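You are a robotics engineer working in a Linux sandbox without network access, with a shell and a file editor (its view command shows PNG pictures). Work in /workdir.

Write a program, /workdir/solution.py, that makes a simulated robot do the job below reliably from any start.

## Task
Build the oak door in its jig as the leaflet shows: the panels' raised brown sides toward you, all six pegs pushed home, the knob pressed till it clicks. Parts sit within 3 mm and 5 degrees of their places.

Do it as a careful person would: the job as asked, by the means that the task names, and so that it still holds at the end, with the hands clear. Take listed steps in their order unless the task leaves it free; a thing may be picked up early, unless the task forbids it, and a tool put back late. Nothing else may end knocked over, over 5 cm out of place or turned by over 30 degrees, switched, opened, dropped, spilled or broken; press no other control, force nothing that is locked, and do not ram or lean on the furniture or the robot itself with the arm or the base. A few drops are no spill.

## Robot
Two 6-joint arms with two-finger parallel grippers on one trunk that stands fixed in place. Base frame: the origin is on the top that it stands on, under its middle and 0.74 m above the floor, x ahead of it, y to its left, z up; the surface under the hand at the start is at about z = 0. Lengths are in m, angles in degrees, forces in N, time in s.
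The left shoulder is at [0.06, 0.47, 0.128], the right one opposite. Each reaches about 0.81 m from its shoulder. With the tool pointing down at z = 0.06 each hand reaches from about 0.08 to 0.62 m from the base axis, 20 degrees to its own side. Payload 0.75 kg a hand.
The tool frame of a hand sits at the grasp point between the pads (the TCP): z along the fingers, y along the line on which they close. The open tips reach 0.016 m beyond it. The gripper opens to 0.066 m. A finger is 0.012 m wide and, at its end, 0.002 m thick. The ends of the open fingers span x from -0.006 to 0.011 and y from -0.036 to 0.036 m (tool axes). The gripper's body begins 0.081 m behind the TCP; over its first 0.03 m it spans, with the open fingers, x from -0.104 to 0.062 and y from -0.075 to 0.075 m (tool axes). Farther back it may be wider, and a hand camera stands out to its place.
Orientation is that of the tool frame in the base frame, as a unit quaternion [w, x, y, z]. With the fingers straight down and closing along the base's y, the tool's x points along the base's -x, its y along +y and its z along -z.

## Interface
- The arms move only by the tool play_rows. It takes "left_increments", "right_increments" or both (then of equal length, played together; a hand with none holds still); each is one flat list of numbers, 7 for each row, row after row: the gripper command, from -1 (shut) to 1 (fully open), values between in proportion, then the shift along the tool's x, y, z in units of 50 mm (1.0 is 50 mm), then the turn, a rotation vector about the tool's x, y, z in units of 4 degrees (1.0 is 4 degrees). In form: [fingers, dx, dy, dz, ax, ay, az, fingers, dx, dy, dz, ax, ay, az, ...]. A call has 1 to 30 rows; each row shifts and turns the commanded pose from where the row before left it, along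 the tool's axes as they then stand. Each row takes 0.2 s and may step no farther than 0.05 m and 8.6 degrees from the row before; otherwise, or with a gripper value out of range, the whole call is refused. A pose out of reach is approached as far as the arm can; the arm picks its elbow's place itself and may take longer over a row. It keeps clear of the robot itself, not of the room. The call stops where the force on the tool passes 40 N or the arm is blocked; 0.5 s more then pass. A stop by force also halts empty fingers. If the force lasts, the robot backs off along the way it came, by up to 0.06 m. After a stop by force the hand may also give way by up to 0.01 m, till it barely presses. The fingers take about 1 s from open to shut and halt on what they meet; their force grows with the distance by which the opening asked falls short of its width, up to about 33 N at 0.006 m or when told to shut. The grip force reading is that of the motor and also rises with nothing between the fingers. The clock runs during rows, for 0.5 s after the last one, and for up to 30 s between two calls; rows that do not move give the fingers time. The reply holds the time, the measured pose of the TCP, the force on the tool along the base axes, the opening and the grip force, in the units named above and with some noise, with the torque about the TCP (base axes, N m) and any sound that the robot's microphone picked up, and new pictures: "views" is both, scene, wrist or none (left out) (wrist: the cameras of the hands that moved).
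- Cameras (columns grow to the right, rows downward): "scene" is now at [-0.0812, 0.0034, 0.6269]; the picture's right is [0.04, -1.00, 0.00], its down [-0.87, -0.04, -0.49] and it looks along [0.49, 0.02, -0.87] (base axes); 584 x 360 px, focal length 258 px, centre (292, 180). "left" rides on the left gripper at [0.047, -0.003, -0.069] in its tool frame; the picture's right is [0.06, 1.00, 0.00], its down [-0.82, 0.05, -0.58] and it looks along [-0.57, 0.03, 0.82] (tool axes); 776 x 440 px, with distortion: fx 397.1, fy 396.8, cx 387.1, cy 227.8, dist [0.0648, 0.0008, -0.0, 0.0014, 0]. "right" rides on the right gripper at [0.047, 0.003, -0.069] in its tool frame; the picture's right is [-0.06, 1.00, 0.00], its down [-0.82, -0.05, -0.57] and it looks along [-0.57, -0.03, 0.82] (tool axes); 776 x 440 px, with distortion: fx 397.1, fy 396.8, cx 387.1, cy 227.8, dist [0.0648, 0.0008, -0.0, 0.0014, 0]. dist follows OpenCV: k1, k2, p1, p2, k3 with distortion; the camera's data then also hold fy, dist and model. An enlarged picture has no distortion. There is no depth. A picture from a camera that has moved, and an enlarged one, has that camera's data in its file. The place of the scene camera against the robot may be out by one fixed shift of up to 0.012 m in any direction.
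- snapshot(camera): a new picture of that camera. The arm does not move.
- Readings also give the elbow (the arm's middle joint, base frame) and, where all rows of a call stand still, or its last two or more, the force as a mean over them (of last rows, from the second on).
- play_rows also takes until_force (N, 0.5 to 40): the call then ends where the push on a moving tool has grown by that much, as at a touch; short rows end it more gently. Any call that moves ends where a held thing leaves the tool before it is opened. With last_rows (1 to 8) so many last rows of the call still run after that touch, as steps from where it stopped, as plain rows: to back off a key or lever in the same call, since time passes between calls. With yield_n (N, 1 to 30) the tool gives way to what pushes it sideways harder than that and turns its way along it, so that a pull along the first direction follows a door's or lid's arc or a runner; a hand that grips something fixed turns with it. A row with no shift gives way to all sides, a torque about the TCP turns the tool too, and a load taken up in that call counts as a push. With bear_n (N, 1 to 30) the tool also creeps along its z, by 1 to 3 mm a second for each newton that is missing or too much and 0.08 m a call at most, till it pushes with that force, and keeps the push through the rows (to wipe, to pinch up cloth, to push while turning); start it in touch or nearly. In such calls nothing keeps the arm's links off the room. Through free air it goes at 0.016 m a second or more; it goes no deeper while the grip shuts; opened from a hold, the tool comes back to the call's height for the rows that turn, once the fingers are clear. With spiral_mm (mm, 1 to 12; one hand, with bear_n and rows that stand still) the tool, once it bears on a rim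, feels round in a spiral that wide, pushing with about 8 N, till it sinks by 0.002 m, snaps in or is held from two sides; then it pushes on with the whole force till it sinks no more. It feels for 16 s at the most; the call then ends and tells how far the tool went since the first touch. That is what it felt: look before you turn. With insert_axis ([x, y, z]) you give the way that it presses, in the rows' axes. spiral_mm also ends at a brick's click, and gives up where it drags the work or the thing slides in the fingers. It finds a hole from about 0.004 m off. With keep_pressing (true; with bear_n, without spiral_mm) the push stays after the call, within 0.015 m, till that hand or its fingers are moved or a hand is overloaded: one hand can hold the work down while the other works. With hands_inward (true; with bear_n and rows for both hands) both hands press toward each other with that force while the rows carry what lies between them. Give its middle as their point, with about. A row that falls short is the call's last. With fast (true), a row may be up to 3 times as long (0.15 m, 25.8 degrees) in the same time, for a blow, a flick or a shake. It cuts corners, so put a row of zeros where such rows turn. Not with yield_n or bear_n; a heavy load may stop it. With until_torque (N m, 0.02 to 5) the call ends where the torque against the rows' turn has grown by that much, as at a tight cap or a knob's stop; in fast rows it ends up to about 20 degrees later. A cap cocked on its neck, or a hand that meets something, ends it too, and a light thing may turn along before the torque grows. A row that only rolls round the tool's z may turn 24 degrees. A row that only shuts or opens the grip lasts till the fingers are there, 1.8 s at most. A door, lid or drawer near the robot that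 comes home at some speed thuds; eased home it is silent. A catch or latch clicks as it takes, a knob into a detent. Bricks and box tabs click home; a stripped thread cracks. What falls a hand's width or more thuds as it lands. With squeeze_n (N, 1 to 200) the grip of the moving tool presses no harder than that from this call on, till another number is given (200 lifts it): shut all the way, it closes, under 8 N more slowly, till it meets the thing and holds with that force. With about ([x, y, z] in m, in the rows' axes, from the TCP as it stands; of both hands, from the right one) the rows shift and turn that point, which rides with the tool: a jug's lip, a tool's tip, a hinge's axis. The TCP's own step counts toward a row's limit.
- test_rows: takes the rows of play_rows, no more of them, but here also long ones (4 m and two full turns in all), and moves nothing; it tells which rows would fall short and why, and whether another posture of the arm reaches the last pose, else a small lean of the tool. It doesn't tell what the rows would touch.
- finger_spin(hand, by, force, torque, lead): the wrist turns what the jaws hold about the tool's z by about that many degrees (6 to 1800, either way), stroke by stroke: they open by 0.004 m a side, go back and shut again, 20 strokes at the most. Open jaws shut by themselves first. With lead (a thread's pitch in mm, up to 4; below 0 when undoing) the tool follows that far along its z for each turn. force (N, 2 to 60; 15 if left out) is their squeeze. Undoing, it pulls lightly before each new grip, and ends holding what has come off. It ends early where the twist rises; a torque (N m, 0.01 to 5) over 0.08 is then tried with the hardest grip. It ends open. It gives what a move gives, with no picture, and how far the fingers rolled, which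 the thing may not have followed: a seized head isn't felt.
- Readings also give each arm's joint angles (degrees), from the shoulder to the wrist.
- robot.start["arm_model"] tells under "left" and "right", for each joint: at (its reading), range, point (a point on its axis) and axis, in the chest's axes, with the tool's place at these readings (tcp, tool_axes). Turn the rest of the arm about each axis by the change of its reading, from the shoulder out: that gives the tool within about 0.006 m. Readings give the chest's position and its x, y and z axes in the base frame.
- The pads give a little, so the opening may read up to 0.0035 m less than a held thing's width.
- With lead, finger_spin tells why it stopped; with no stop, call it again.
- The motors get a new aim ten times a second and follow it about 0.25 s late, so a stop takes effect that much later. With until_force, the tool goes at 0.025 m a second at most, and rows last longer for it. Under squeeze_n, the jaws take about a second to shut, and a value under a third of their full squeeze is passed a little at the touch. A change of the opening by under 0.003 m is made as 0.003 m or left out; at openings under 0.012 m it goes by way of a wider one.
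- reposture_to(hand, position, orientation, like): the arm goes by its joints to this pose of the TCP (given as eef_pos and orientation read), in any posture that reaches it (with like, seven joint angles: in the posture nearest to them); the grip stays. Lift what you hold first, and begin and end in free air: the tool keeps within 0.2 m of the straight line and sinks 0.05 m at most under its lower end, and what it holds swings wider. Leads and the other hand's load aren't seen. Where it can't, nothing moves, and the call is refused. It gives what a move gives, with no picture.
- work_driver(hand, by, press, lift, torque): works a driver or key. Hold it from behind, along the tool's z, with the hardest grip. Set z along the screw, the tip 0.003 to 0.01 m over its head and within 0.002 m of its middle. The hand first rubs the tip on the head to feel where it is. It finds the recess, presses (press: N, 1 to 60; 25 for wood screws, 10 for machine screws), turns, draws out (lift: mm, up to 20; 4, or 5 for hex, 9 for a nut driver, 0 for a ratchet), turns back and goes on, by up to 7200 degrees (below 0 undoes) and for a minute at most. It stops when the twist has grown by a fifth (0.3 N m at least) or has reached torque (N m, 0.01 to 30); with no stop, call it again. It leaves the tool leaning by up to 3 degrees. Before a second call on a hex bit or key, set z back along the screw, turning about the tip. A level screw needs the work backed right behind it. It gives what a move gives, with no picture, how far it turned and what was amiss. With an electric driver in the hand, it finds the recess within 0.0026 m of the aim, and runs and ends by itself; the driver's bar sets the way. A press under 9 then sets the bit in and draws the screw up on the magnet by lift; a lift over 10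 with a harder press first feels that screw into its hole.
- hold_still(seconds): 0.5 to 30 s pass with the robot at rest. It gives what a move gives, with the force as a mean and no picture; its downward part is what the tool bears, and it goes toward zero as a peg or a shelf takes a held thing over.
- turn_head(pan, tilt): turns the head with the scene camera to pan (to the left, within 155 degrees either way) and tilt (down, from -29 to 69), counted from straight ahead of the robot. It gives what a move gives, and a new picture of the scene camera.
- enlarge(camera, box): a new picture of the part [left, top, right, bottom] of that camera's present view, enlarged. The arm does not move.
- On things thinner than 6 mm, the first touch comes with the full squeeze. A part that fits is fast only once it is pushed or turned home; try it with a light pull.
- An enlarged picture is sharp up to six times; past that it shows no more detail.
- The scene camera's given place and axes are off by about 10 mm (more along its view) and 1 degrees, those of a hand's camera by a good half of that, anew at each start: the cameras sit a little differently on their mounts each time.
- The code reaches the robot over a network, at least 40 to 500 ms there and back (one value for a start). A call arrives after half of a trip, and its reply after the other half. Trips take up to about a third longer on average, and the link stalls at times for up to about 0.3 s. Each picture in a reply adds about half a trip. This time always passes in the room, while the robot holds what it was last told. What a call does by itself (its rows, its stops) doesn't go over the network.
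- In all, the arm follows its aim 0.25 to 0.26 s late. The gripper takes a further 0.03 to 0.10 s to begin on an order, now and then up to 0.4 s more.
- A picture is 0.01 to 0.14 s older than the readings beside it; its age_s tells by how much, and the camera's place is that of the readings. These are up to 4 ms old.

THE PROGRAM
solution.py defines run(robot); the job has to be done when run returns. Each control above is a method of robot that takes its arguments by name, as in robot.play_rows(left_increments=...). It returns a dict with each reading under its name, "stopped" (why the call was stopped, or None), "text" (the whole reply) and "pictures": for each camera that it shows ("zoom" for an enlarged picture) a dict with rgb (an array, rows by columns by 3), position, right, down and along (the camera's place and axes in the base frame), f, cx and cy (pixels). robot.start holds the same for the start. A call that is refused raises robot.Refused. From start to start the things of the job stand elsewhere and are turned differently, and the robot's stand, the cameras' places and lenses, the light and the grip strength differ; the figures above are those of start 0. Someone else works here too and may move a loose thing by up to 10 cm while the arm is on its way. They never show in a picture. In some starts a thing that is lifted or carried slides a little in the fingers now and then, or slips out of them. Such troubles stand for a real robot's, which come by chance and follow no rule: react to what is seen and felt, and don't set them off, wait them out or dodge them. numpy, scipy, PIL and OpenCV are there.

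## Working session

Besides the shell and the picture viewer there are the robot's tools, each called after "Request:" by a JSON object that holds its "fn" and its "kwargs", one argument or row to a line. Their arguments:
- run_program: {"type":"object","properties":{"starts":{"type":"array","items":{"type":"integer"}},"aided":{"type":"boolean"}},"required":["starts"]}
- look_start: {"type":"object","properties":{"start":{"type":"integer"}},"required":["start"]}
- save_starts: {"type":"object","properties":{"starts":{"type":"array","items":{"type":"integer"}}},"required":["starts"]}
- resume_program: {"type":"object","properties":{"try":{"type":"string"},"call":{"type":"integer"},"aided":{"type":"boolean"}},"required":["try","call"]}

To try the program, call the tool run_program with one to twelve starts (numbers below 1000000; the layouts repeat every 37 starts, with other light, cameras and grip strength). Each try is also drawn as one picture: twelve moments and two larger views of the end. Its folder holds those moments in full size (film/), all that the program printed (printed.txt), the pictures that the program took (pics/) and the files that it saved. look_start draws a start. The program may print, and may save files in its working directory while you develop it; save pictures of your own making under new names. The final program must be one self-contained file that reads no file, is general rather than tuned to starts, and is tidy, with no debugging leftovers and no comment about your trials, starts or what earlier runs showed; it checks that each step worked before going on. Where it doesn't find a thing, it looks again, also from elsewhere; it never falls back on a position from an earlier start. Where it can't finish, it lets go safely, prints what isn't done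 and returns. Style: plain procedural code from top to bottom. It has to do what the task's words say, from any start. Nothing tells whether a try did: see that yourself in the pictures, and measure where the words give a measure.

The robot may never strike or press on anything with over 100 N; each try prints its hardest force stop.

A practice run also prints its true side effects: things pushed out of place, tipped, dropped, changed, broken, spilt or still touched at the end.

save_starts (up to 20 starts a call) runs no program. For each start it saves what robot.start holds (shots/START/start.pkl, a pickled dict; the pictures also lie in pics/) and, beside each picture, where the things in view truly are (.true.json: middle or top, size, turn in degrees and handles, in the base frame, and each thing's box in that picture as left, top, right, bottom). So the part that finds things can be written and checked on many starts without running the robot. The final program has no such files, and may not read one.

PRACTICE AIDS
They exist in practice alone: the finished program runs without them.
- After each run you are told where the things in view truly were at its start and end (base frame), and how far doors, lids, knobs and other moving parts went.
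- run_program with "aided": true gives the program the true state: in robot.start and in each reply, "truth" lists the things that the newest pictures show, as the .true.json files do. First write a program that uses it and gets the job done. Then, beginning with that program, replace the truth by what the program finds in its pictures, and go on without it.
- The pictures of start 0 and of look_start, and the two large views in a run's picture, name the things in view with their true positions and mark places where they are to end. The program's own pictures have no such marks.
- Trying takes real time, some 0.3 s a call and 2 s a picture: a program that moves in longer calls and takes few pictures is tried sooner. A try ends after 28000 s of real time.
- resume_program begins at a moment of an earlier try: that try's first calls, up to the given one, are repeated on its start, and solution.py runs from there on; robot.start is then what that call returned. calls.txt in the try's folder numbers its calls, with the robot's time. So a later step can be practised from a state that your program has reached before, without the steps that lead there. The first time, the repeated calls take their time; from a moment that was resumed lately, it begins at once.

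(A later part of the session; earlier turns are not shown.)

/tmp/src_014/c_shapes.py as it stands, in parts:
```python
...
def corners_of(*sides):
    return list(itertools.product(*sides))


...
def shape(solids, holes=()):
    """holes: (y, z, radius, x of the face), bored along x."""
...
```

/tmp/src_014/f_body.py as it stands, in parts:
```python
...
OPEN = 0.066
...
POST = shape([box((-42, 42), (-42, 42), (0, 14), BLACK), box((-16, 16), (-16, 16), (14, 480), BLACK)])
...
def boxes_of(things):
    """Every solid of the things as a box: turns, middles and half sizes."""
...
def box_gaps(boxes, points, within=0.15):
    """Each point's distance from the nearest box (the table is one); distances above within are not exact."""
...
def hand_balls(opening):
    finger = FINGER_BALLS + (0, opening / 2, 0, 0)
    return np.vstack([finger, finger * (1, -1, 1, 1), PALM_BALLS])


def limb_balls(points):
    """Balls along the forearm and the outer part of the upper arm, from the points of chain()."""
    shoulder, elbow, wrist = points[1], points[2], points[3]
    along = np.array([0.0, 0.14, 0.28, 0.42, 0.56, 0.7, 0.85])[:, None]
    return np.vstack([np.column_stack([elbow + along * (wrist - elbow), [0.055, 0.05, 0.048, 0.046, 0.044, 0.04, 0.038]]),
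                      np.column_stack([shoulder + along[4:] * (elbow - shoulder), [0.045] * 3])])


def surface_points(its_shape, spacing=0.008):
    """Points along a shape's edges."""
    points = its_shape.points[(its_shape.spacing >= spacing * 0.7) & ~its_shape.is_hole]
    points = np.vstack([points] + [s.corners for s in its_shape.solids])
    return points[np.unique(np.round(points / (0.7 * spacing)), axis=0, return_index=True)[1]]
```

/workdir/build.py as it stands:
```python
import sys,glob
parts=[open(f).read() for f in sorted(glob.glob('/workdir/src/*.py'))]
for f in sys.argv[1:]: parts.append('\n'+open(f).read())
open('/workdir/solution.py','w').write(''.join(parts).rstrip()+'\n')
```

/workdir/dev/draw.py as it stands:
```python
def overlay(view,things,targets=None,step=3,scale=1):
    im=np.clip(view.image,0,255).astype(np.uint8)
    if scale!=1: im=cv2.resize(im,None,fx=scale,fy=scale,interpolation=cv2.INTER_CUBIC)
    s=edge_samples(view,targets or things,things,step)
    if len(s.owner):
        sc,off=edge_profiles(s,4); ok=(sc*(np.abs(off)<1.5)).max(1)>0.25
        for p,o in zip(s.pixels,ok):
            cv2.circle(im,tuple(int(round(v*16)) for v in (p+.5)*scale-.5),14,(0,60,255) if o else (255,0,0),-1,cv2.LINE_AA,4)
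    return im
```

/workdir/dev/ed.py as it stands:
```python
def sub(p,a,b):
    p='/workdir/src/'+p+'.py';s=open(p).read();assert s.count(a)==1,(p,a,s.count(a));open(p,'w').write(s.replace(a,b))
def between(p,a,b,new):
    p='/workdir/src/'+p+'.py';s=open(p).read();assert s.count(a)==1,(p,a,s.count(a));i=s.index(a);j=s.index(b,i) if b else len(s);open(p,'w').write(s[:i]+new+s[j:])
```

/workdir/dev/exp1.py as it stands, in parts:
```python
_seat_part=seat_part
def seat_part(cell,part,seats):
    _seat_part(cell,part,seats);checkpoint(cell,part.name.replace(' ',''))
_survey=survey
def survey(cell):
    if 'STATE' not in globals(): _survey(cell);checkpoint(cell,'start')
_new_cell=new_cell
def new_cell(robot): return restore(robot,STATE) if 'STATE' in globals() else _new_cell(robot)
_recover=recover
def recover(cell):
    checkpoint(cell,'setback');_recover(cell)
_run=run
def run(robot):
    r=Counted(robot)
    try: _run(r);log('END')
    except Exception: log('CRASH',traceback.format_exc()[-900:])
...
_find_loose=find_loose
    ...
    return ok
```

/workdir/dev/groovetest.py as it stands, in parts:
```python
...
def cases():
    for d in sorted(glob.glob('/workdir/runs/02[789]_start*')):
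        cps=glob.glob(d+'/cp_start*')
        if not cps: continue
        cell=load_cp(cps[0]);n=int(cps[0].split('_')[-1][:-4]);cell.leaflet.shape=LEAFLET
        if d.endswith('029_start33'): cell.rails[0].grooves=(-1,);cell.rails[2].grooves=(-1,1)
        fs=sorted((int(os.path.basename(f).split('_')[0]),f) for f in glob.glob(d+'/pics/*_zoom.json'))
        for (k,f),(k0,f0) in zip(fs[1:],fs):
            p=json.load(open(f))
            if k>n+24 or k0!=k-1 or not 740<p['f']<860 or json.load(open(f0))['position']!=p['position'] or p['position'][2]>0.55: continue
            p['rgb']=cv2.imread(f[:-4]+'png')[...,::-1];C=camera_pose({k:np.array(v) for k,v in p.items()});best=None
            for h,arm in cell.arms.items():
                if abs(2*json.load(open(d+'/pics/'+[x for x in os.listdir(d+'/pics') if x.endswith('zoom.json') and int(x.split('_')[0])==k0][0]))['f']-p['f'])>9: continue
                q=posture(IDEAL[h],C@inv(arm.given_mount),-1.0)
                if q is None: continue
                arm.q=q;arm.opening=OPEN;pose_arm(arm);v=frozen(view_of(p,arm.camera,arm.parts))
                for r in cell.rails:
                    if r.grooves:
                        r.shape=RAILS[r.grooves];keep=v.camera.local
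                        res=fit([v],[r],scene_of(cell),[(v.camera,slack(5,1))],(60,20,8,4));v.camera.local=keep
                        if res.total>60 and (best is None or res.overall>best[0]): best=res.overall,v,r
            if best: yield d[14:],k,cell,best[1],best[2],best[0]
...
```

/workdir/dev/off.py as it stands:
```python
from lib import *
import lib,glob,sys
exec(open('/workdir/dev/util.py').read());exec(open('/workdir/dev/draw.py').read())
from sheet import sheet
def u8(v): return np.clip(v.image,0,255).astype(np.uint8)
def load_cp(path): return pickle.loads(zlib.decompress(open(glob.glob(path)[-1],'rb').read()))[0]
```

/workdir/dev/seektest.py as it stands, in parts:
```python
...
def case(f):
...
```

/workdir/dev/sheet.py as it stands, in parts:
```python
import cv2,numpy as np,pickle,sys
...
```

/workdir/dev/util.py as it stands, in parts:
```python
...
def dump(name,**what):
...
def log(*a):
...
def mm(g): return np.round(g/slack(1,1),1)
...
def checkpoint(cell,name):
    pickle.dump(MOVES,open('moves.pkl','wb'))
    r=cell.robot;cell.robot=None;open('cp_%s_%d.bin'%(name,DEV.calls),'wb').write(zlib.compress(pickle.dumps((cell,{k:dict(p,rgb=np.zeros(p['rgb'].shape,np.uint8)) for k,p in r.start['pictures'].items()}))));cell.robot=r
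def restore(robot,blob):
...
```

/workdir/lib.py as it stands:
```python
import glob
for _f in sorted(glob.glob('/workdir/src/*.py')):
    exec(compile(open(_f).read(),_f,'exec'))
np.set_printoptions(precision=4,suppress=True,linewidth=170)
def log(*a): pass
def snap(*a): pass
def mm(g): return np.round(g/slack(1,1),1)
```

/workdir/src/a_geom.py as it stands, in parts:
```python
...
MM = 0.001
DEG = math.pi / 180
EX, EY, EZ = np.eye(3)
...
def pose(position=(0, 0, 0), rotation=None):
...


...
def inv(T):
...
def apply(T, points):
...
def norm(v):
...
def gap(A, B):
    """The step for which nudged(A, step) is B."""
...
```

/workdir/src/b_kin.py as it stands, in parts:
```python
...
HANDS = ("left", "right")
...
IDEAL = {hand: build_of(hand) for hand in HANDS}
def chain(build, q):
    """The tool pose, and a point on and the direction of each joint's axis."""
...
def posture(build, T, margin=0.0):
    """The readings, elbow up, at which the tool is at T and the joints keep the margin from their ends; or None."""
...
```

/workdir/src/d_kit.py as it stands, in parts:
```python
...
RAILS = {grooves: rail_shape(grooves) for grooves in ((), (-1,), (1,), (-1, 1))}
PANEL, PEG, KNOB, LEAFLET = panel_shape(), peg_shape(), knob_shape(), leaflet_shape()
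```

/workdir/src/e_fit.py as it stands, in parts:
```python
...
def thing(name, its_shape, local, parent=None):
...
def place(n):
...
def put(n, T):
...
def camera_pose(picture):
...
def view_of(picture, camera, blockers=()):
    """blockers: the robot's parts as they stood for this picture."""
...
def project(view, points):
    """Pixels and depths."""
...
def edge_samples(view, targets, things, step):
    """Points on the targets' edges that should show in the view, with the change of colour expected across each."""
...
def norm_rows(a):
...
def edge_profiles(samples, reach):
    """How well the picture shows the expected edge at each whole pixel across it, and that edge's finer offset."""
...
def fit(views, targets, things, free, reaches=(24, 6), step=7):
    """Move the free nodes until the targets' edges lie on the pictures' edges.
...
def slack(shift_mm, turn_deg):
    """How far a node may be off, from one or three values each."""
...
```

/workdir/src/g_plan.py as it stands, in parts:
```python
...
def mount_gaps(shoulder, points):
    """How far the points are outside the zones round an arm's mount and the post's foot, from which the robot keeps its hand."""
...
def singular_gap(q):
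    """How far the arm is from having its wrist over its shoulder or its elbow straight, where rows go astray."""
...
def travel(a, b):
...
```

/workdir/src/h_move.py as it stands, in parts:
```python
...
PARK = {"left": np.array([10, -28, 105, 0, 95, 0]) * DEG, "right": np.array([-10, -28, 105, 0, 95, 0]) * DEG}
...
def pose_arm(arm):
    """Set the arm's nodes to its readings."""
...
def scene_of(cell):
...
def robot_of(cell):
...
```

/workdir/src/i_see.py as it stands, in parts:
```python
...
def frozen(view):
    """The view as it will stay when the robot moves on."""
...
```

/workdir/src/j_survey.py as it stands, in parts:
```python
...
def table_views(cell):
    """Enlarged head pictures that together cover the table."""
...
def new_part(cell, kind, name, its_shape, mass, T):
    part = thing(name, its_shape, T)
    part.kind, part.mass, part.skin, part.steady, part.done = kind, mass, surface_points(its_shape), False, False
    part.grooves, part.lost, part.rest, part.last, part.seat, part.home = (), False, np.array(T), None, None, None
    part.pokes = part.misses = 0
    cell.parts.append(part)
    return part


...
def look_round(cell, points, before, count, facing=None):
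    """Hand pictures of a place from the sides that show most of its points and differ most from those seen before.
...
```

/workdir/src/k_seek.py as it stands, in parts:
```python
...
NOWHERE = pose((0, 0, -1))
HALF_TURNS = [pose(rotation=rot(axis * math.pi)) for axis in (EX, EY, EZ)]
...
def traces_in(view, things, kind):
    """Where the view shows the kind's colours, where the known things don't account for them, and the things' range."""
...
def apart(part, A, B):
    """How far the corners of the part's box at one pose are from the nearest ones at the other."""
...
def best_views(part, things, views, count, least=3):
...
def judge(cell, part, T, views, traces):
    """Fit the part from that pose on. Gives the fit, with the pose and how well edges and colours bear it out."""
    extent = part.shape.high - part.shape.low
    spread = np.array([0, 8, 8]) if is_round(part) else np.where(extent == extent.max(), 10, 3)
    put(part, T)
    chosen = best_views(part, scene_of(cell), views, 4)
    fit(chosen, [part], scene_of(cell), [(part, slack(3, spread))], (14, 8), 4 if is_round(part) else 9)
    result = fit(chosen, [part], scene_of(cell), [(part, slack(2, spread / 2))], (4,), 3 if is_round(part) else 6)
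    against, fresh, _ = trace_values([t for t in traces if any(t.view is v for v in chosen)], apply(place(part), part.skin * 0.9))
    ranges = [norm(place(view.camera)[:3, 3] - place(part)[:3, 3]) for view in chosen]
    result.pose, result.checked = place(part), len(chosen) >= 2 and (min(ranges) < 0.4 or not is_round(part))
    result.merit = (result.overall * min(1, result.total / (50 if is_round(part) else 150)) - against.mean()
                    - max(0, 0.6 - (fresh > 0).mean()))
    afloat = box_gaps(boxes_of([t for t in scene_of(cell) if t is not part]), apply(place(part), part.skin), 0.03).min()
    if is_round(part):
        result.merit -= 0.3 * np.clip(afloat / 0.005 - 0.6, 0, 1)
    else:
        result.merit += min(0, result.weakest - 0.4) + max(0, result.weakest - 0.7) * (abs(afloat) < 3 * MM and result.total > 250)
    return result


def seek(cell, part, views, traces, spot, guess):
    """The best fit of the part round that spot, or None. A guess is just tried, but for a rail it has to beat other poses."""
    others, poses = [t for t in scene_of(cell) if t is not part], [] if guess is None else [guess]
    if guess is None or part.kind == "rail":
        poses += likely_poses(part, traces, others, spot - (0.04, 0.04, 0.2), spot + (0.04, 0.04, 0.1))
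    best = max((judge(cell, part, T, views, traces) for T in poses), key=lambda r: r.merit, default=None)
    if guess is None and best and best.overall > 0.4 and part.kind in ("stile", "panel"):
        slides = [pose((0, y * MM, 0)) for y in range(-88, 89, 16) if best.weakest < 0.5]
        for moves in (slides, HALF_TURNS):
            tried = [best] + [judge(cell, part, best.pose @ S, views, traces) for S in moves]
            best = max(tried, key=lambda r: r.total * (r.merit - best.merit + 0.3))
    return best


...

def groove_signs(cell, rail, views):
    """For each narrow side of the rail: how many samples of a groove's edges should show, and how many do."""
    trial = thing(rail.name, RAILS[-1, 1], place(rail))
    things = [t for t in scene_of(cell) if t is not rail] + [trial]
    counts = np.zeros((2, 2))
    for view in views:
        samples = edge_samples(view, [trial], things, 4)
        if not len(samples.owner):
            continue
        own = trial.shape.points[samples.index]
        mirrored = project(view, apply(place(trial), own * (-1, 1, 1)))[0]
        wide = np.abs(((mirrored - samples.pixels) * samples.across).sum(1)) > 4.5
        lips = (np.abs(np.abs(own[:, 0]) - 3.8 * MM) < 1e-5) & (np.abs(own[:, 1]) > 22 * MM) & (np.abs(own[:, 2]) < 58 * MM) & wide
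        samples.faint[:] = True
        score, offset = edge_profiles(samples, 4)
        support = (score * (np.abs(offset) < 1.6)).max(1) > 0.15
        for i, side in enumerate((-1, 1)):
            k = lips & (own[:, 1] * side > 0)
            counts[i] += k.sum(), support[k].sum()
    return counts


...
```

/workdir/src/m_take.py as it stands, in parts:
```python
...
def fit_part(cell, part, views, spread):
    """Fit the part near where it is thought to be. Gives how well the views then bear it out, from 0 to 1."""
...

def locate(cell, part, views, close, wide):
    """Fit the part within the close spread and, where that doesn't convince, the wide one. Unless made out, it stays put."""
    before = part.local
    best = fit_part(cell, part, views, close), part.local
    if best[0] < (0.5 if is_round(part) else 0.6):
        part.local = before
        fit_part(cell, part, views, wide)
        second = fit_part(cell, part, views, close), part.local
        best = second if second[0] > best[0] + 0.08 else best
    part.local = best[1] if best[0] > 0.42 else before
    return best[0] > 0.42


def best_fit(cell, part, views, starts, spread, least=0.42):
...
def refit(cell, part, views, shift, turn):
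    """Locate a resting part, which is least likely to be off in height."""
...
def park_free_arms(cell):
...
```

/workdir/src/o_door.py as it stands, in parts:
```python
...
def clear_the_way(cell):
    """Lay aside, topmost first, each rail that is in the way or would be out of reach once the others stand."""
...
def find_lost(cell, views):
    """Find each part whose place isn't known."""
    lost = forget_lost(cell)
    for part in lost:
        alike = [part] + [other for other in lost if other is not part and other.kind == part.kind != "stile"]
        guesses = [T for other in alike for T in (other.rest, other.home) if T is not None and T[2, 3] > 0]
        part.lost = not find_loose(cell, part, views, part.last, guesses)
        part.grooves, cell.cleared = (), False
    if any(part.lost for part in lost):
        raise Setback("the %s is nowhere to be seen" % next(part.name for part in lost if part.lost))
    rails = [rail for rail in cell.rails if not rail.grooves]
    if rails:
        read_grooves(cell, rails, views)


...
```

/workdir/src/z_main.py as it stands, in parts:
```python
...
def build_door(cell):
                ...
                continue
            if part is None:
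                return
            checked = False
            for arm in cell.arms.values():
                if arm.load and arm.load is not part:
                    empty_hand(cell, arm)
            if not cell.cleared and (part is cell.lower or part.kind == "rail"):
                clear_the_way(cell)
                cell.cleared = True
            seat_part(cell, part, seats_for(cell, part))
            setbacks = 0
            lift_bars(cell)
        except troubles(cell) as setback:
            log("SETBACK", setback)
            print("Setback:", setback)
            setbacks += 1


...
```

```bash
cd /workdir/dev && cat > /tmp/e3.py <<'EOF'
from ed import *
between('k_seek','def groove_signs(',None,'''def lip_samples(view, trial, things):
    """The samples of a twice grooved rail, and for each narrow side those that lie on its groove's lips, well apart."""
    trial.shape = RAILS[-1, 1]
    samples = edge_samples(view, [trial], things, 4)
    own = trial.shape.points[samples.index]
    mirrored = project(view, apply(place(trial), own * (-1, 1, 1)))[0]
    lips = np.abs(((mirrored - samples.pixels) * samples.across).sum(1)) > 4.5
    lips &= (np.abs(np.abs(own[:, 0]) - 3.8 * MM) < 1e-5) & (np.abs(own[:, 2]) < 58 * MM)
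    return samples, [lips & (own[:, 1] * side > 22 * MM) for side in (-1, 1)]


def groove_signs(cell, rail, view):
    """For each narrow side of the rail: how strongly the view speaks for a groove (up to 1) or against one."""
    trial = thing(rail.name, rail.shape, place(rail))
    things = [t for t in scene_of(cell) if t is not rail] + [trial]
    if max(lips.sum() for lips in lip_samples(view, trial, things)[1]) < 15:
        return np.zeros(2)
    trial.shape = RAILS[()]
    fit([view], [trial], things, [(trial, slack(2, (1.5, 1.5, 5)))], (36, 14))
    if fit([view], [trial], things, [(trial, slack(1, (1, 1, 3)))], (8, 4), 6).overall < 0.7:
        return np.zeros(2)
    samples, sides = lip_samples(view, trial, things)
    samples.faint[:] = True
    score, offset = edge_profiles(samples, 4)
    shown = (score * (np.abs(offset) < 1.6)).max(1)
    return np.array([min(lips.sum() / 80, 1) * np.clip((shown[lips].mean() - 0.23) / 0.12, -1, 1) if lips.any() else 0
                     for lips in sides])


def read_grooves(cell, views):
    """Give each rail that isn't seated its grooves, looking closely at its narrow sides till each groove has been seen."""
    rails, tried = [rail for rail in cell.rails if not (rail.done or rail.sure)], []
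    doubles = 1 - sum(len(rail.grooves) == 2 for rail in cell.rails if rail.done or rail.sure)
    cases = [case for case in itertools.product(((-1,), (1,), (-1, 1)), repeat=len(rails))
             if sum(len(grooves) == 2 for grooves in case) == doubles]
    sides = list(itertools.product(range(len(rails)), (-1, 1)))
    signs = np.array([[1 if side in case[k] else -1 for k, side in sides] for case in cases])
    odds = np.ravel([sum(groove_signs(cell, rail, view) for view in views) for rail in rails])
    while rails:
        merits = signs @ odds.clip(-1, 1.5)
        best = int(merits.argmax())
        doubtful = (odds < 0.9) * (signs[best] > 0) | np.any(signs[merits > merits[best] - 1.2] != signs[best], 0)
        for k, rail in enumerate(rails):
            rail.grooves, rail.shape, rail.sure = cases[best][k], RAILS[cases[best][k]], not doubtful.any()
        log("grooves", odds, cases[best], doubtful)
        doubts = [(tried.count(i) + abs(odds[i]) - 0.3 * signs[best, i], i) for i, (k, side) in enumerate(sides)
                  if doubtful[i] and place(rails[k])[2, 1] * side > -0.5 and tried.count(i) < 2]
        if not doubts:
            return
        tried.append(min(doubts)[1])
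        k, side = sides[tried[-1]]
        face = apply(place(rails[k]), corners_of((-0.004, 0.004), [0.024 * side], np.linspace(-0.05, 0.05, 5)))
        for view in look_round(cell, face, views, 1, place(rails[k])[:3, 1] * side):
            odds[2 * k:2 * k + 2] += groove_signs(cell, rails[k], view)
            views.append(view)
''')
sub('o_door','''        part.grooves, cell.cleared = (), False
''','''        part.sure = cell.cleared = False
''')
sub('o_door','''    rails = [rail for rail in cell.rails if not rail.grooves]
    if rails:
        read_grooves(cell, rails, views)
''','''    if any(part.kind == "rail" for part in lost):
        read_grooves(cell, views)
''')
sub('j_survey','''    part.kind, part.mass, part.skin, part.steady, part.done = kind, mass, surface_points(its_shape), False, False
    part.grooves, part.lost, part.rest, part.last, part.seat, part.home = (), False, np.array(T), None, None, None
''','''    part.kind, part.mass, part.skin, part.rest, part.grooves = kind, mass, surface_points(its_shape), np.array(T), ()
    part.steady = part.done = part.lost = part.sure = False
    part.last = part.seat = part.home = None
''')
sub('z_main','''                clear_the_way(cell)
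                cell.cleared = True
''','''                clear_the_way(cell)
                park_free_arms(cell)
                read_grooves(cell, [frozen(v) for v in table_views(cell)])
                cell.cleared = True
''')
EOF
PYTHONPATH=. python3 /tmp/e3.py; cd ..; python3 build.py dev/util.py dev/exp1.py; cat > /tmp/t5.py <<'EOF'
from off import *
import json,os
from multiprocessing import Pool
lib.log=lambda *a:None
def job(d):
    cps=glob.glob(d+'/cp_start*');out=[]
    cell=load_cp(cps[0]);n=int(cps[0].split('_')[-1][:-4]);cell.leaflet.shape=LEAFLET
    if d.endswith('029_start33'): cell.rails[0].grooves=(-1,);cell.rails[2].grooves=(-1,1)
    if not all(r.grooves for r in cell.rails): return []
    for h,arm in cell.arms.items(): arm.q=PARK[h];arm.opening=OPEN;pose_arm(arm)
    parked=[thing(t.name,t.shape,place(t)) for t in robot_of(cell)]+cell.frame
    F={h:pickle.load(open('/workdir/shots/0/start.pkl','rb'))['pictures'][h]['f'] for h in HANDS}
    for k,f in sorted((int(os.path.basename(f).split('_')[0]),f) for f in glob.glob(d+'/pics/*_zoom.json')):
        if k>n+(20 if d[14:17]!='027' else 12): break
        p=json.load(open(f));p['rgb']=cv2.imread(f[:-4]+'png')[...,::-1];C=camera_pose({k:np.array(v) for k,v in p.items()})
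        if p['position'][2]>0.55: vs=[view_of(p,cell.head,parked)];tag='head'
        else:
            vs=[];tag='far' if p['f']<600 else 'close'
            for h,arm in cell.arms.items():
                q=posture(IDEAL[h],C@inv(arm.given_mount),-1.0)
                if q is None: continue
                arm.q=q;pose_arm(arm);vs.append(frozen(view_of(p,arm.camera,arm.parts)))
            if len(vs)>1:
                def sc(v):
                    s=edge_samples(v,cell.fixtures+cell.rails,scene_of(cell),6)
                    if not len(s.owner): return 0
                    a,o=edge_profiles(s,4);return (a*(np.abs(o)<3)).max(1).mean()
                vs=[max(vs,key=sc)]
        for v in vs:
            for r in cell.rails:
                for side,s in zip((-1,1),groove_signs(cell,r,v)):
                    if s: out.append((d[14:],k,tag,r.name,side,side in r.grooves,round(float(s),2)))
    return out
with Pool(2) as p: rows=sum(p.map(job,sorted(glob.glob('/workdir/runs/02[89]_start*')),1),[])
pickle.dump(rows,open('/tmp/grows.pkl','wb'))
for tag in ('head','far','close'):
    for g in (True,False):
        a=[r[6] for r in rows if r[2]==tag and r[5]==g];print(tag,g,len(a),np.round(np.percentile(a,[0,5,25,50,75,95,100]),2))
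for r in rows:
    if r[6]*(1 if r[5] else -1)<-0.05: print(*r)
EOF
./py 570 - < /tmp/t5.py
```

```text
head True 19 [-0.03  0.18  0.28  0.38  0.65  0.72  0.72]
head False 6 [-0.62 -0.6  -0.52 -0.44 -0.32 -0.25 -0.23]
far True 123 [-0.51  0.2   0.33  0.5   0.72  1.    1.  ]
far False 61 [-1.   -0.95 -0.64 -0.38 -0.13  0.01  0.09]
close True 30 [0.3 0.4 1.  1.  1.  1.  1. ]
close False 10 [-1.   -1.   -1.   -1.   -1.   -0.65 -0.65]
028_start21 48 far rail 1 -1 True -0.51
029_start29 154 far rail 2 -1 False 0.07
029_start36 43 far rail 3 -1 False 0.09
```

```bash
cd /workdir/dev && cat > views.py <<'EOF'
# rebuilds the views of a run from its saved pictures: rebuilt(dir,cell,first,last) -> [(number,tag,view)]
from off import *
import json,os
def rebuilt(d,cell,first,last):
    for h,arm in cell.arms.items(): arm.q=PARK[h];arm.opening=OPEN;pose_arm(arm)
    parked=[thing(t.name,t.shape,place(t)) for t in robot_of(cell)]+cell.frame;out=[]
    for k,f in sorted((int(os.path.basename(f).split('_')[0]),f) for f in glob.glob(d+'/pics/*_zoom.json')):
        if not first<=k<=last: continue
        p=json.load(open(f));p['rgb']=cv2.imread(f[:-4]+'png')[...,::-1];C=camera_pose({k:np.array(v) for k,v in p.items()})
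        if p['position'][2]>0.55: vs=[view_of(p,cell.head,parked)];tag='head'
        else:
            vs=[];tag='far' if p['f']<600 else 'close'
            for h,arm in cell.arms.items():
                q=posture(IDEAL[h],C@inv(arm.given_mount),-1.0)
                if q is None: continue
                arm.q=q;pose_arm(arm);vs.append(frozen(view_of(p,arm.camera,arm.parts)))
            def sc(v):
                s=edge_samples(v,cell.fixtures+cell.rails,scene_of(cell),6)
                if not len(s.owner): return 0
                a,o=edge_profiles(s,4);return (a*(np.abs(o)<3)).max(1).mean()
            if len(vs)>1: vs=[max(vs,key=sc)]
        out+=[(k,tag,v) for v in vs]
    for h,arm in cell.arms.items(): arm.q=PARK[h];pose_arm(arm)
    return out
EOF
cat > /tmp/e4.py <<'EOF'
from ed import *
sub('o_door','''    if any(part.kind == "rail" for part in lost):
        read_grooves(cell, views)
''','''    read_grooves(cell, views)
''')
sub('z_main','''                park_free_arms(cell)
                read_grooves(cell, [frozen(v) for v in table_views(cell)])
''','''                if not all(rail.done or rail.sure for rail in cell.rails):
                    recover(cell)
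''')
EOF
PYTHONPATH=. python3 /tmp/e4.py; cd ..; python3 build.py dev/util.py dev/exp1.py; cat > /tmp/t6.py <<'EOF'
from views import *
import time
d='/workdir/runs/029_start35';cell=load_cp(d+'/cp_start*');vs=rebuilt(d,cell,0,90);print([(k,t) for k,t,v in vs])
views=[v for k,t,v in vs][1:];part=cell.lower;T0=place(part)
for r in cell.rails: put(r,NOWHERE)
put(part,NOWHERE)
traces=[traces_in(v,[t for t in scene_of(cell) if t is not part],part.kind) for v in views]
_j=lib.judge
def judge(*a):
    r=_j(*a);print('  ',np.round(a[2][:3,3]/MM),np.round(a[2][2,:3],1),'->',np.round(r.pose[:3,3]/MM),'%.2f o%.2f w%.2f'%(r.merit,r.overall,r.weakest),r.total);return r
lib.judge=judge
t=time.time();r=lib.seek(cell,part,views,traces,np.array([.12,-.112,.012]),None);print(r.pose[:3,3],time.time()-t)
EOF
./py 300 - < /tmp/t6.py
```

```text
[(8, 'head'), (9, 'head'), (10, 'head'), (11, 'head'), (12, 'head'), (13, 'head'), (14, 'head'), (19, 'far'), (27, 'far'), (32, 'far'), (36, 'far'), (43, 'far'), (48, 'far'), (58, 'far'), (65, 'far'), (70, 'far'), (76, 'far'), (81, 'far'), (85, 'far')]
   [122. -72.  22.] [0. 0. 1.] -> [123. -69.  15.] 0.18 o0.52 w0.17 647
   [113. -91.  22.] [ 0.  0. -1.] -> [117. -91.  14.] 0.08 o0.46 w0.13 313
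   [ 107. -124.   22.] [0. 0. 1.] -> [ 115. -124.   15.] 0.11 o0.39 w0.19 482
   [  42. -185.  139.] [0.4 0.9 0.2] -> [  44. -187.  140.] -0.05 o0.26 w0.18 110
   [  40. -180.  138.] [-0.5 -0.8  0.2] -> [  40. -181.  137.] -0.13 o0.23 w0.08 184
   [  28. -169.  162.] [-0.2 -0.9  0.4] -> [  26. -171.  160.] -0.21 o0.18 w0.03 202
   [  22. -175.  165.] [-0.1 -0.9  0.4] -> [  26. -175.  167.] -0.17 o0.15 w0.10 142
   [  36. -162.  146.] [ 0.6 -0.8 -0.3] -> [  38. -160.  146.] -0.09 o0.24 w0.12 236
   [143.  16.  20.] [ 0.  -0.1  1. ] -> [149.  15.  23.] 0.72 o0.88 w0.28 837
   [139.   1.  19.] [ 0.  -0.1  1. ] -> [147.  -1.  23.] 0.59 o0.85 w0.22 777
   [136. -15.  18.] [ 0.  -0.1  1. ] -> [139. -15.  20.] 0.15 o0.48 w0.17 674
   [132. -30.  17.] [ 0.  -0.1  1. ] -> [143. -33.  23.] 0.41 o0.80 w0.14 735
   [128. -46.  17.] [ 0.  -0.1  1. ] -> [134. -47.  19.] 0.16 o0.48 w0.19 609
   [125. -61.  16.] [ 0.  -0.1  1. ] -> [124. -60.  15.] 0.07 o0.39 w0.16 574
   [121. -77.  15.] [ 0.  -0.1  1. ] -> [122. -76.  15.] 0.15 o0.52 w0.15 629
   [117. -92.  14.] [ 0.  -0.1  1. ] -> [118. -92.  14.] 0.15 o0.49 w0.15 603
   [ 114. -108.   13.] [ 0.  -0.1  1. ] -> [ 114. -109.   13.] 0.10 o0.37 w0.19 483
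   [ 110. -124.   12.] [ 0.  -0.1  1. ] -> [ 115. -124.   15.] 0.12 o0.40 w0.19 482
   [ 107. -139.   11.] [ 0.  -0.1  1. ] -> [ 109. -137.   12.] -0.05 o0.31 w0.11 477
   [ 103. -155.   11.] [ 0.  -0.1  1. ] -> [ 105. -153.   12.] -0.09 o0.30 w0.10 481
   [149.  15.  23.] [-0. -0. -1.] -> [149.  15.  23.] 0.69 o0.85 w0.34 457
   [149.  15.  23.] [ 0.  0. -1.] -> [149.  15.  23.] 0.69 o0.85 w0.34 457
   [149.  15.  23.] [ 0. -0.  1.] -> [149.  15.  23.] 0.70 o0.88 w0.27 837
[0.1489 0.0152 0.0229] 10.123643636703491
```

```bash
cd /workdir/dev && cat > /tmp/e5.py <<'EOF'
from ed import *
sub('k_seek','''        result.merit += min(0, result.weakest - 0.4) + max(0, result.weakest - 0.7) * (abs(afloat) < 3 * MM and result.total > 250)
''','''        result.merit += min(0, result.weakest - (0.7 if part.kind == "stile" else 0.4))
        result.merit += max(0, result.weakest - 0.7) * (abs(afloat) < 3 * MM and result.total > 250)
''')
sub('k_seek','''        slides = [pose((0, y * MM, 0)) for y in range(-88, 89, 16) if best.weakest < 0.5]
        for moves in (slides, HALF_TURNS):
            tried = [best] + [judge(cell, part, best.pose @ S, views, traces) for S in moves]
''','''        for step in (22, 0, 12, 0, 7):
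            slides = [pose((0, k * step * MM, 0)) for k in range(-6, 7) if k and best.weakest < 0.6]
            tried = [best] + [judge(cell, part, best.pose @ S, views, traces) for S in (slides if step else HALF_TURNS)]
''')
sub('m_take','''        best = second if second[0] > best[0] + 0.08 else best
    part.local''','''        best = second if second[0] > best[0] + 0.08 else best
    if part.kind == "stile" and 0.35 < best[0] < 0.75:
        slid = slid_fit(cell, part, views, best[1], close)
        best = slid if slid[0] > max(best[0] + 0.15, 0.7) else best
    part.local''')
sub('m_take','''def locate(''','''def slid_fit(cell, part, views, local, spread):
    """A stile's long edges fit wherever it is along its length. Gives the best fit with it slid that way, and its pose."""
    fits = []
    for y in (-48, -36, -24, -12, 12, 24, 36, 48):
        part.local = local @ pose((0, y * MM, 0))
        fit_part(cell, part, views, slack((0.5, 5, 0.5), 0.3))
        fits.append((fit_part(cell, part, views, spread), part.local))
    return max(fits, key=lambda fitted: fitted[0])


def locate(''')
EOF
PYTHONPATH=. python3 /tmp/e5.py; cd ..; python3 build.py dev/util.py dev/exp1.py; cat > /tmp/t6.py <<'EOF'
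from views import *
import time
lib.log=lambda *a:None
for d,spots in (('029_start35',[(.12,-.112),(.18,.2),(.15,.03)]),('029_start36',[(.17,.4),(.11,.07)])):
    d='/workdir/runs/'+d;cell=load_cp(d+'/cp_start*');vs=rebuilt(d,cell,0,88)
    views=[v for k,t,v in vs][1:];part=cell.lower;T0=place(part)
    for r in cell.rails: put(r,NOWHERE)
    put(part,NOWHERE)
    traces=[traces_in(v,[t for t in scene_of(cell) if t is not part],part.kind) for v in views]
    for s in spots:
        t=time.time();r=lib.seek(cell,part,views,traces,np.r_[s,.012],None);print(np.round(r.pose[:3,3]/MM),r.pose[2,2].round(2),'%.2f w%.2f %.0fs'%(r.merit,r.weakest,time.time()-t))
    T=r.pose;put(part,T);ch=best_views(part,scene_of(cell),views,2)
    for y in (8,15,24,-30,45):
        put(part,T@pose((0,y*MM,0)));t=time.time();print(y,refit(cell,part,ch,2.5,2.5),mm(gap(T,place(part))),round(time.time()-t))
EOF
./py 500 - < /tmp/t6.py; grep -nE -B3 "SETBACK" runs/029_start5/log.txt | cut -c1-170
```

```text
[151.  34.  22.] 1.0 1.13 w0.89 11s
[151.  34.  22.] 1.0 1.13 w0.89 12s
[151.  34.  22.] 1.0 1.14 w0.89 8s
8 True [-0.  -0.1 -0.1  0.   0.1  0. ] 0
15 True [-0.  -0.1 -0.1  0.   0.1  0. ] 3
24 True [-0.  -0.1 -0.1  0.   0.1  0. ] 3
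-30 True [-0.  -0.1 -0.1  0.   0.1  0. ] 3
45 True [-0.  -0.1 -0.1  0.   0.1  0. ] 3
[143. 234.  23.] 1.0 1.18 w0.91 11s
[ 86. 162. 177.] -0.88 0.65 w0.60 14s
8 True [ 2.3  6.6 -3.5 -1.3  0.3 -0.3] 2
15 True [-2.9 -7.6  5.1  1.4 -0.3  0.3] 2
24 True [ 7.1 24.4 -6.7  3.2 -0.7  0.7] 2
-30 True [ -8.8 -25.2  13.1   1.4  -0.3   0.3] 2
45 True [ 13.4  40.7 -18.1   0.5  -0.1   0.1] 2
51-117/295   fit plain stile 0.84 0.2 424 [0 -0 0 0 0 0] sd [0.3 0.3 0.3 0.2 0.9 0.1]
52-120/298   fit plain stile 0.85 0.41 353 [0.1 -0 0 -0 -0 -0] sd [0.2 0.2 0.2 0.2 0.6 0.1]
53-125/304   fit plain stile 0.88 0.34 388 [-0 0.1 0.1 -0 -0 0] sd [0.2 0.1 0.2 0.2 0.6 0.1]
54:126/307 SETBACK the fingers don't find the plain stile where it was
--
454-788/1461   fit peg 5 0.89 0.46 94 [1.7 0.3 1 -0.7 3.1 0.6] sd [0.3 0.1 0.6 0 1.3 0.4]
455-791/1468 far off [-84.15 52.48 62.2 76.99 41.7 31.69] [4.88 28.86 -46.64 2.99 -9.21 -6.42]
456-792/1468 held back [-84.15 52.48 62.2 76.99 41.7 31.69] [4.88 28.86 -46.64 2.99 -9.21 -6.42]
457:792/1468 SETBACK the left arm was held back
--
508-879/1616   fit peg 6 0.89 0.51 90 [1.8 0.1 1.5 0.1 2.4 -0.1] sd [0.3 0.1 0.6 0 1.2 0.4]
509-882/1622 far off [-84.37 52.63 62.7 79.26 41.93 30.28] [8.39 32.28 -49.38 5.73 -9.99 -5.62]
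510-883/1623 held back [-84.37 52.63 62.7 79.26 41.93 30.28] [8.39 32.28 -49.38 5.73 -9.99 -5.62]
511:883/1623 SETBACK the left arm was held back
```

```bash
cd /workdir/dev && cat > /tmp/e6.py <<'EOF'
from ed import *
sub('k_seek','''    afloat = box_gaps(boxes_of([t for t in scene_of(cell) if t is not part]), apply(place(part), part.skin), 0.03).min()
''','''    afloat = box_gaps(boxes_of([t for t in scene_of(cell) if t is not part]), apply(place(part), part.skin), 0.05).min()
''')
sub('k_seek','''        result.merit += min(0, result.weakest - (0.7''','''        result.merit -= 0.4 * np.clip(afloat / 0.02 - 1.1, 0, 1) * (part.kind != "rail")
        result.merit += min(0, result.weakest - (0.7''')
EOF
PYTHONPATH=. python3 /tmp/e6.py; cd ..; python3 build.py dev/util.py dev/exp1.py; sed -n 44,53p runs/029_start5/log.txt | cut -c1-150; grep -c "far off" runs/02[89]*/log.txt | grep -v ":0"; cat > /tmp/t7.py <<'EOF'
from off import *
M=pickle.load(open('/workdir/runs/029_start5/moves.pkl','rb'))
post=boxes_of([thing('p',POST,np.eye(4))]);post.middles[0,2]=-5
def gaps(h,q):
    T,P,_=chain(IDEAL[h],q);hb=hand_balls(0.02);l=limb_balls(P);e=apply(T,hb[:,:3])
    return np.round([(box_gaps(post,e,.3)-hb[:,3]).min()/MM,(box_gaps(post,l[:,:3],.3)-l[:,3]).min()/MM]),np.round(T[:3,3]/MM)
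for m in M:
    if 789<=m[0]<=792 or 880<=m[0]<=883:
        print(m[0],m[1],np.round(m[2]/DEG),np.round(m[3]/DEG),len(m[4]),gaps(m[1],m[3]))
        for q in m[4][::3]: print('    ',np.round(q/DEG),*gaps(m[1],q),round(singular_gap(q)/MM))
EOF
./py 100 - < /tmp/t7.py; sed -n 789,793p runs/029_start5/calls.txt
```

```text
94/237   shut 44.2
97/241   fit rail 2 0.86 0.43 87 [-0.1 0.3 0.2 -0 0.4 0.2] sd [0.3 0.1 2 0.1 0.4 1.6]
102/250   fit rail 2 0.89 0.88 158 [0.4 -0 0.3 0.3 -0.1 0.2] sd [0.2 0.1 0.4 0.1 0.3 1.2]
107/258   fit rail 2 0.99 0.93 181 [1 0.6 -0.5 0.5 -0.2 0.2] sd [0.3 0.1 0.2 0.1 0.3 1]
111/267 PLAN plain stile right jig False 2.94 grip 0 [0 0 5] tool z [-0.01 0.5 -0.87]
117/295   fit plain stile 0.85 0.2 424 [-0 -0 0.4 0 0.1 0.1] sd [0.3 0.3 0.3 0.2 0.9 0.1]
117/295   fit plain stile 0.84 0.13 424 [-0 -0 0.5 0 0.1 0.1] sd [0.4 0.3 0.4 0.2 1 0.1]
117/295   fit plain stile 0.84 0.2 424 [0 -0 0 0 0 0] sd [0.3 0.3 0.3 0.2 0.9 0.1]
120/298   fit plain stile 0.85 0.41 353 [0.1 -0 0 -0 -0 -0] sd [0.2 0.2 0.2 0.2 0.6 0.1]
125/304   fit plain stile 0.88 0.34 388 [-0 0.1 0.1 -0 -0 0] sd [0.2 0.1 0.2 0.2 0.6 0.1]
runs/028_start15/log.txt:2
runs/028_start19/log.txt:1
runs/028_start21/log.txt:1
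runs/028_start22/log.txt:2
runs/028_start30/log.txt:1
runs/029_start0/log.txt:2
runs/029_start29/log.txt:2
runs/029_start33/log.txt:1
runs/029_start35/log.txt:1
runs/029_start36/log.txt:1
runs/029_start4/log.txt:2
runs/029_start5/log.txt:2
runs/029_start6/log.txt:1
791 left [-90.  12. 134.  72.  56.  42.] [-89.  24. 109.  74.  51.  38.] 35 (array([37., 66.]), array([217.,  12.,  60.]))
     [-91.  10. 134.  71.  57.  42.] [111. 159.] [212. 162.  47.] 148
     [-96.   9. 132.  66.  60.  44.] [ 98. 153.] [188. 154.  63.] 152
     [-94.  14. 124.  68.  58.  42.] [ 64. 116.] [190. 101.  63.] 175
     [-93.  18. 115.  70.  56.  41.] [35. 85.] [192.  52.  72.] 166
     [-92.  22. 107.  71.  54.  40.] [15. 56.] [195.   8.  77.] 153
     [-91.  26. 100.  72.  52.  39.] [ 5. 33.] [200. -33.  83.] 139
     [-90.  31.  92.  73.  50.  37.] [ 5. 17.] [207. -72.  88.] 125
     [-89.  35.  84.  75.  49.  36.] [14. 14.] [ 214. -108.   94.] 111
     [-88.  40.  77.  75.  47.  34.] [27. 22.] [ 222. -137.   88.] 99
     [-87.  45.  70.  76.  45.  33.] [44. 28.] [ 231. -163.   82.] 86
     [-86.  50.  62.  77.  43.  31.] [63. 37.] [ 241. -186.   75.] 74
     [-84.  52.  61.  77.  41.  32.] [80. 50.] [ 260. -187.   64.] 72
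882 left [-90.   6. 144.  75.  54.  38.] [-93.  20. 112.  74.  52.  36.] 39 (array([16., 71.]), array([189.,  21.,  70.]))
     [-91.   4. 144.  74.  55.  38.] [141. 204.] [213. 209.  45.] 119
     [-96.   2. 143.  68.  59.  39.] [137. 202.] [190. 205.  58.] 121
     [-96.   7. 136.  70.  57.  38.] [105. 167.] [187. 158.  57.] 143
     [-95.  11. 127.  71.  55.  38.] [ 74. 133.] [187. 109.  63.] 165
     [-94.  16. 119.  72.  53.  37.] [ 44. 100.] [187.  61.  70.] 174
     [-93.  20. 112.  74.  52.  36.] [15. 71.] [190.  18.  75.] 160
     [-92.  25. 104.  75.  50.  35.] [14. 45.] [195. -22.  77.] 147
     [-91.  29.  96.  76.  49.  33.] [ 3. 24.] [200. -59.  79.] 133
     [-90.  34.  89.  77.  47.  32.] [ 9. 14.] [207. -94.  80.] 120
     [-89.  39.  81.  78.  46.  31.] [18. 17.] [ 215. -127.   82.] 107
     [-88.  43.  74.  79.  44.  30.] [34. 24.] [ 223. -156.   83.] 93
     [-86.  48.  66.  80.  43.  28.] [55. 34.] [ 238. -179.   76.] 81
     [-84.  52.  62.  80.  42.  31.] [77. 48.] [ 258. -188.   66.] 73
789 1462.9 s reposture_to
790 1466.1 s play_rows
791 1467.7 s play_rows
792 1468.5 s reposture_to
793 1469.7 s play_rows
```

```bash
cd /workdir/dev && cat > /tmp/e7.py <<'EOF'
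from ed import *
between('g_plan','def mount_gaps(','def singular_gap(','''def mount_gaps(shoulder, points):
    """How far the points are outside the zones round an arm's mount and the post, from which the robot keeps its hand."""
    p = points - shoulder * (1, 1, 0)
    plate = norm_rows(np.maximum(np.abs(p + 0.018 * EX) - (0.092, 0.076, 0.061), 0))
    column = np.hypot(norm_rows(p[:, :2]), np.maximum(p[:, 2] - 0.149, 0)) - 0.015
    foot, post = (norm_rows(np.maximum(np.abs(points) - half, 0)) for half in ((0.042, 0.042, 0.014), (0.016, 0.016, 0.48)))
    return np.min([plate - 0.037, column - 0.037, foot - 0.028, post - 0.024], 0)


''')
EOF
PYTHONPATH=. python3 /tmp/e7.py; cd ..; sed -n 12,26p src/g_plan.py; python3 build.py dev/util.py dev/exp1.py; grep "far off" runs/029*/log.txt | cut -c10-150; cat > /tmp/t8.py <<'EOF'
from off import *
post=boxes_of([thing('p',POST,np.eye(4))]);post.middles[0,2]=-5
hb=hand_balls(0.02);rows=[]
for f in sorted(glob.glob('/workdir/runs/02[89]_start*/moves.pkl')):
    for m in pickle.load(open(f,'rb')):
        g=[]
        for q in m[4][::2]:
            T,P,_=chain(IDEAL[m[1]],q)
            if norm(T[:2,3])>0.33: continue
            e=apply(T,hb[:,:3]);l=limb_balls(P)
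            g.append(((norm_rows(np.maximum(np.abs(e)-(.016,.016,.48),0))-hb[:,3]).min()/MM,(box_gaps(post,l[:,:3],.3)-l[:,3]).min()/MM))
        if g and np.min(g)<32: rows.append((f[14:25],m[0],*np.min(g,0).round(),round(travel(m[3],m[4][-1])/MM)))
for r in sorted(rows,key=lambda r:min(r[2:4]))[:22]: print(*r)
print(len(rows))
EOF
./py 300 - < /tmp/t8.py
```

```text
def mount_gaps(shoulder, points):
    """How far the points are outside the zones round an arm's mount and the post, from which the robot keeps its hand."""
    p = points - shoulder * (1, 1, 0)
    plate = norm_rows(np.maximum(np.abs(p + 0.018 * EX) - (0.092, 0.076, 0.061), 0))
    column = np.hypot(norm_rows(p[:, :2]), np.maximum(p[:, 2] - 0.149, 0)) - 0.015
    foot, post = (norm_rows(np.maximum(np.abs(points) - half, 0)) for half in ((0.042, 0.042, 0.014), (0.016, 0.016, 0.48)))
    return np.min([plate - 0.037, column - 0.037, foot - 0.028, post - 0.024], 0)


def singular_gap(q):
    """How far the arm is from having its wrist over its shoulder or its elbow straight, where rows go astray."""
    outward = UPPER_ARM * math.sin(q[1] + UPPER_BEND) + FOREARM * math.sin(q[1] + q[2])
    return min(0.6 * (outward - 0.04), 0.1 * (q[2] - JOINT_LOW[2]))
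start0/log.txt:623/1200 far off [-87.13 52.49 62.48 75.69 47.8 27.29] [-1.03 -0.2 0.63 -0.3 -0.33 -0.81]
start0/log.txt:679/1290 far off [10 -28 105 0 95 0] [0.07 -1.11 0.2 -0.13 -0.03 0.3]
start29/log.txt:277/744 far off [31.56 37.73 64.5 3.64 80.3 -60.41] [0.13 0.95 -0.56 -0 0.31 -0.03]
start29/log.txt:431/998 far off [48.6 27.25 35.38 23.41 94.21 148.75] [0.22 0.79 -1.7 -0.08 1.01 0.52]
start33/log.txt:222/512 far off [-72.99 39.35 60.9 -5.34 79.9 42.23] [-0.26 1.27 -0.5 0.1 -0.4 -0.26]
start35/log.txt:670/1166 far off [10 -28 105 0 95 0] [-0.4 0.91 -0.17 0.51 0.02 -0.79]
start36/log.txt:819/1709 far off [-72.87 23.16 106.32 2.36 91.49 4.18] [0.05 -1.06 0.29 -0.04 -0.15 -0.19]
start4/log.txt:271/560 far off [80.44 53.73 53.66 -87.76 82.42 -72.79] [-0.06 1.06 -0.92 -0.06 0.13 -0.41]
start4/log.txt:474/858 far off [10 -28 105 0 95 0] [0.22 1 -0.2 -0.11 0.1 0.2]
start5/log.txt:791/1468 far off [-84.15 52.48 62.2 76.99 41.7 31.69] [4.88 28.86 -46.64 2.99 -9.21 -6.42]
start5/log.txt:882/1622 far off [-84.37 52.63 62.7 79.26 41.93 30.28] [8.39 32.28 -49.38 5.73 -9.99 -5.62]
start6/log.txt:97/237 far off [84.66 20.62 91.41 13.21 94.28 111.27] [0.01 1.03 -0.71 -0.06 0.47 -0.14]
029_start17 303 -9.0 5.0 18
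029_start17 308 -7.0 6.0 4
029_start17 859 3.0 -5.0 12
029_start17 874 2.0 -5.0 17
029_start17 862 6.0 -2.0 14
029_start0/ 673 42.0 -1.0 27
029_start0/ 1072 -1.0 21.0 22
029_start17 880 5.0 0.0 5
029_start5/ 843 1.0 5.0 12
029_start5/ 864 1.0 11.0 6
029_start0/ 648 51.0 2.0 16
029_start5/ 791 2.0 14.0 535
028_start13 298 5.0 3.0 22
029_start5/ 882 4.0 14.0 585
029_start0/ 1077 5.0 29.0 7
029_start0/ 649 55.0 6.0 18
029_start0/ 1033 7.0 19.0 15
029_start5/ 741 7.0 24.0 13
028_start22 604 9.0 26.0 16
029_start0/ 650 59.0 9.0 18
029_start0/ 679 38.0 9.0 15
029_start0/ 1036 9.0 24.0 21
216
```

```bash
cd /workdir && cat > /tmp/t8.py <<'EOF'
from off import *
hb=hand_balls(0.02)
def near(h,q):
    T,P,_=chain(IDEAL[h],q);e=apply(T,hb[:,:3]);g=norm_rows(np.maximum(np.abs(e)-(.016,.016,.48),0))-hb[:,3];k=g.argmin()
    f=norm_rows(np.maximum(np.abs(e)-(.042,.042,.014),0))-hb[:,3];j=f.argmin()
    return g[k],'post %.0f ball %s at %s | foot %.0f ball %s'%(g[k]/MM,np.round(hb[k]/MM),np.round(e[k]/MM),f[j]/MM,np.round(hb[j,:3]/MM))
for r,cs in (('029_start17',(303,859,874)),('029_start0',(1072,)),('029_start5',(843,864,741,791,882)),('028_start13',(298,))):
    for m in pickle.load(open('/workdir/runs/%s/moves.pkl'%r,'rb')):
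        if m[0] in cs:
            print(r,m[0],min(near(m[1],q) for q in m[4])[1])
            if m[0] in (791,882): print('    end',near(m[1],m[3])[1])
EOF
./py 300 - < /tmp/t8.py; grep -E "^(789|790|791|792|881|882) " runs/029_start5/calls.txt; grep -n -i "short\|clear" runs/029_start5/printed.txt | head
```

```text
029_start17 303 post -9 ball [   0.    0. -200.   38.] at [ 45. -13. 132.] | foot 71 ball [ -78.   -8. -114.]
029_start17 859 post 3 ball [   0.    0. -200.   38.] at [ 48.  43. 139.] | foot 75 ball [ 18.  60. -99.]
029_start17 874 post 2 ball [   0.    0. -200.   38.] at [ 48.  41. 133.] | foot 72 ball [ 18.  60. -99.]
029_start0 1072 post -1 ball [   0.    0. -200.   38.] at [ 52.  24. 237.] | foot 164 ball [-16. -60. -99.]
029_start5 741 post 7 ball [   0.    0. -200.   38.] at [ 58.  34. 199.] | foot 94 ball [ -78.   -8. -114.]
029_start5 791 post 2 ball [   0.    0. -200.   38.] at [ 54.  31. 194.] | foot 50 ball [ -78.   -8. -114.]
    end post 37 ball [ -78.    8. -114.   28.] at [80. 28. 70.] | foot 37 ball [ -78.   -8. -114.]
029_start5 843 post 1 ball [   0.    0. -200.   38.] at [ 55.  -9. 239.] | foot 175 ball [ 50.   0. -72.]
029_start5 864 post 1 ball [   0.    0. -200.   38.] at [ 55.   5. 226.] | foot 170 ball [ 50.   0. -72.]
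029_start5 882 post 3 ball [   0.    0. -200.   38.] at [ 55.  28. 186.] | foot 44 ball [ -78.   -8. -114.]
    end post 16 ball [ -78.    8. -114.   28.] at [53. 40. 81.] | foot 37 ball [ -78.   -8. -114.]
028_start13 298 post 5 ball [   0.    0. -200.   38.] at [ 57.  31. 155.] | foot 76 ball [ -78.    8. -114.]
789 1462.9 s reposture_to
790 1466.1 s play_rows
791 1467.7 s play_rows
792 1468.5 s reposture_to
881 1621.5 s play_rows
882 1622.3 s play_rows
```

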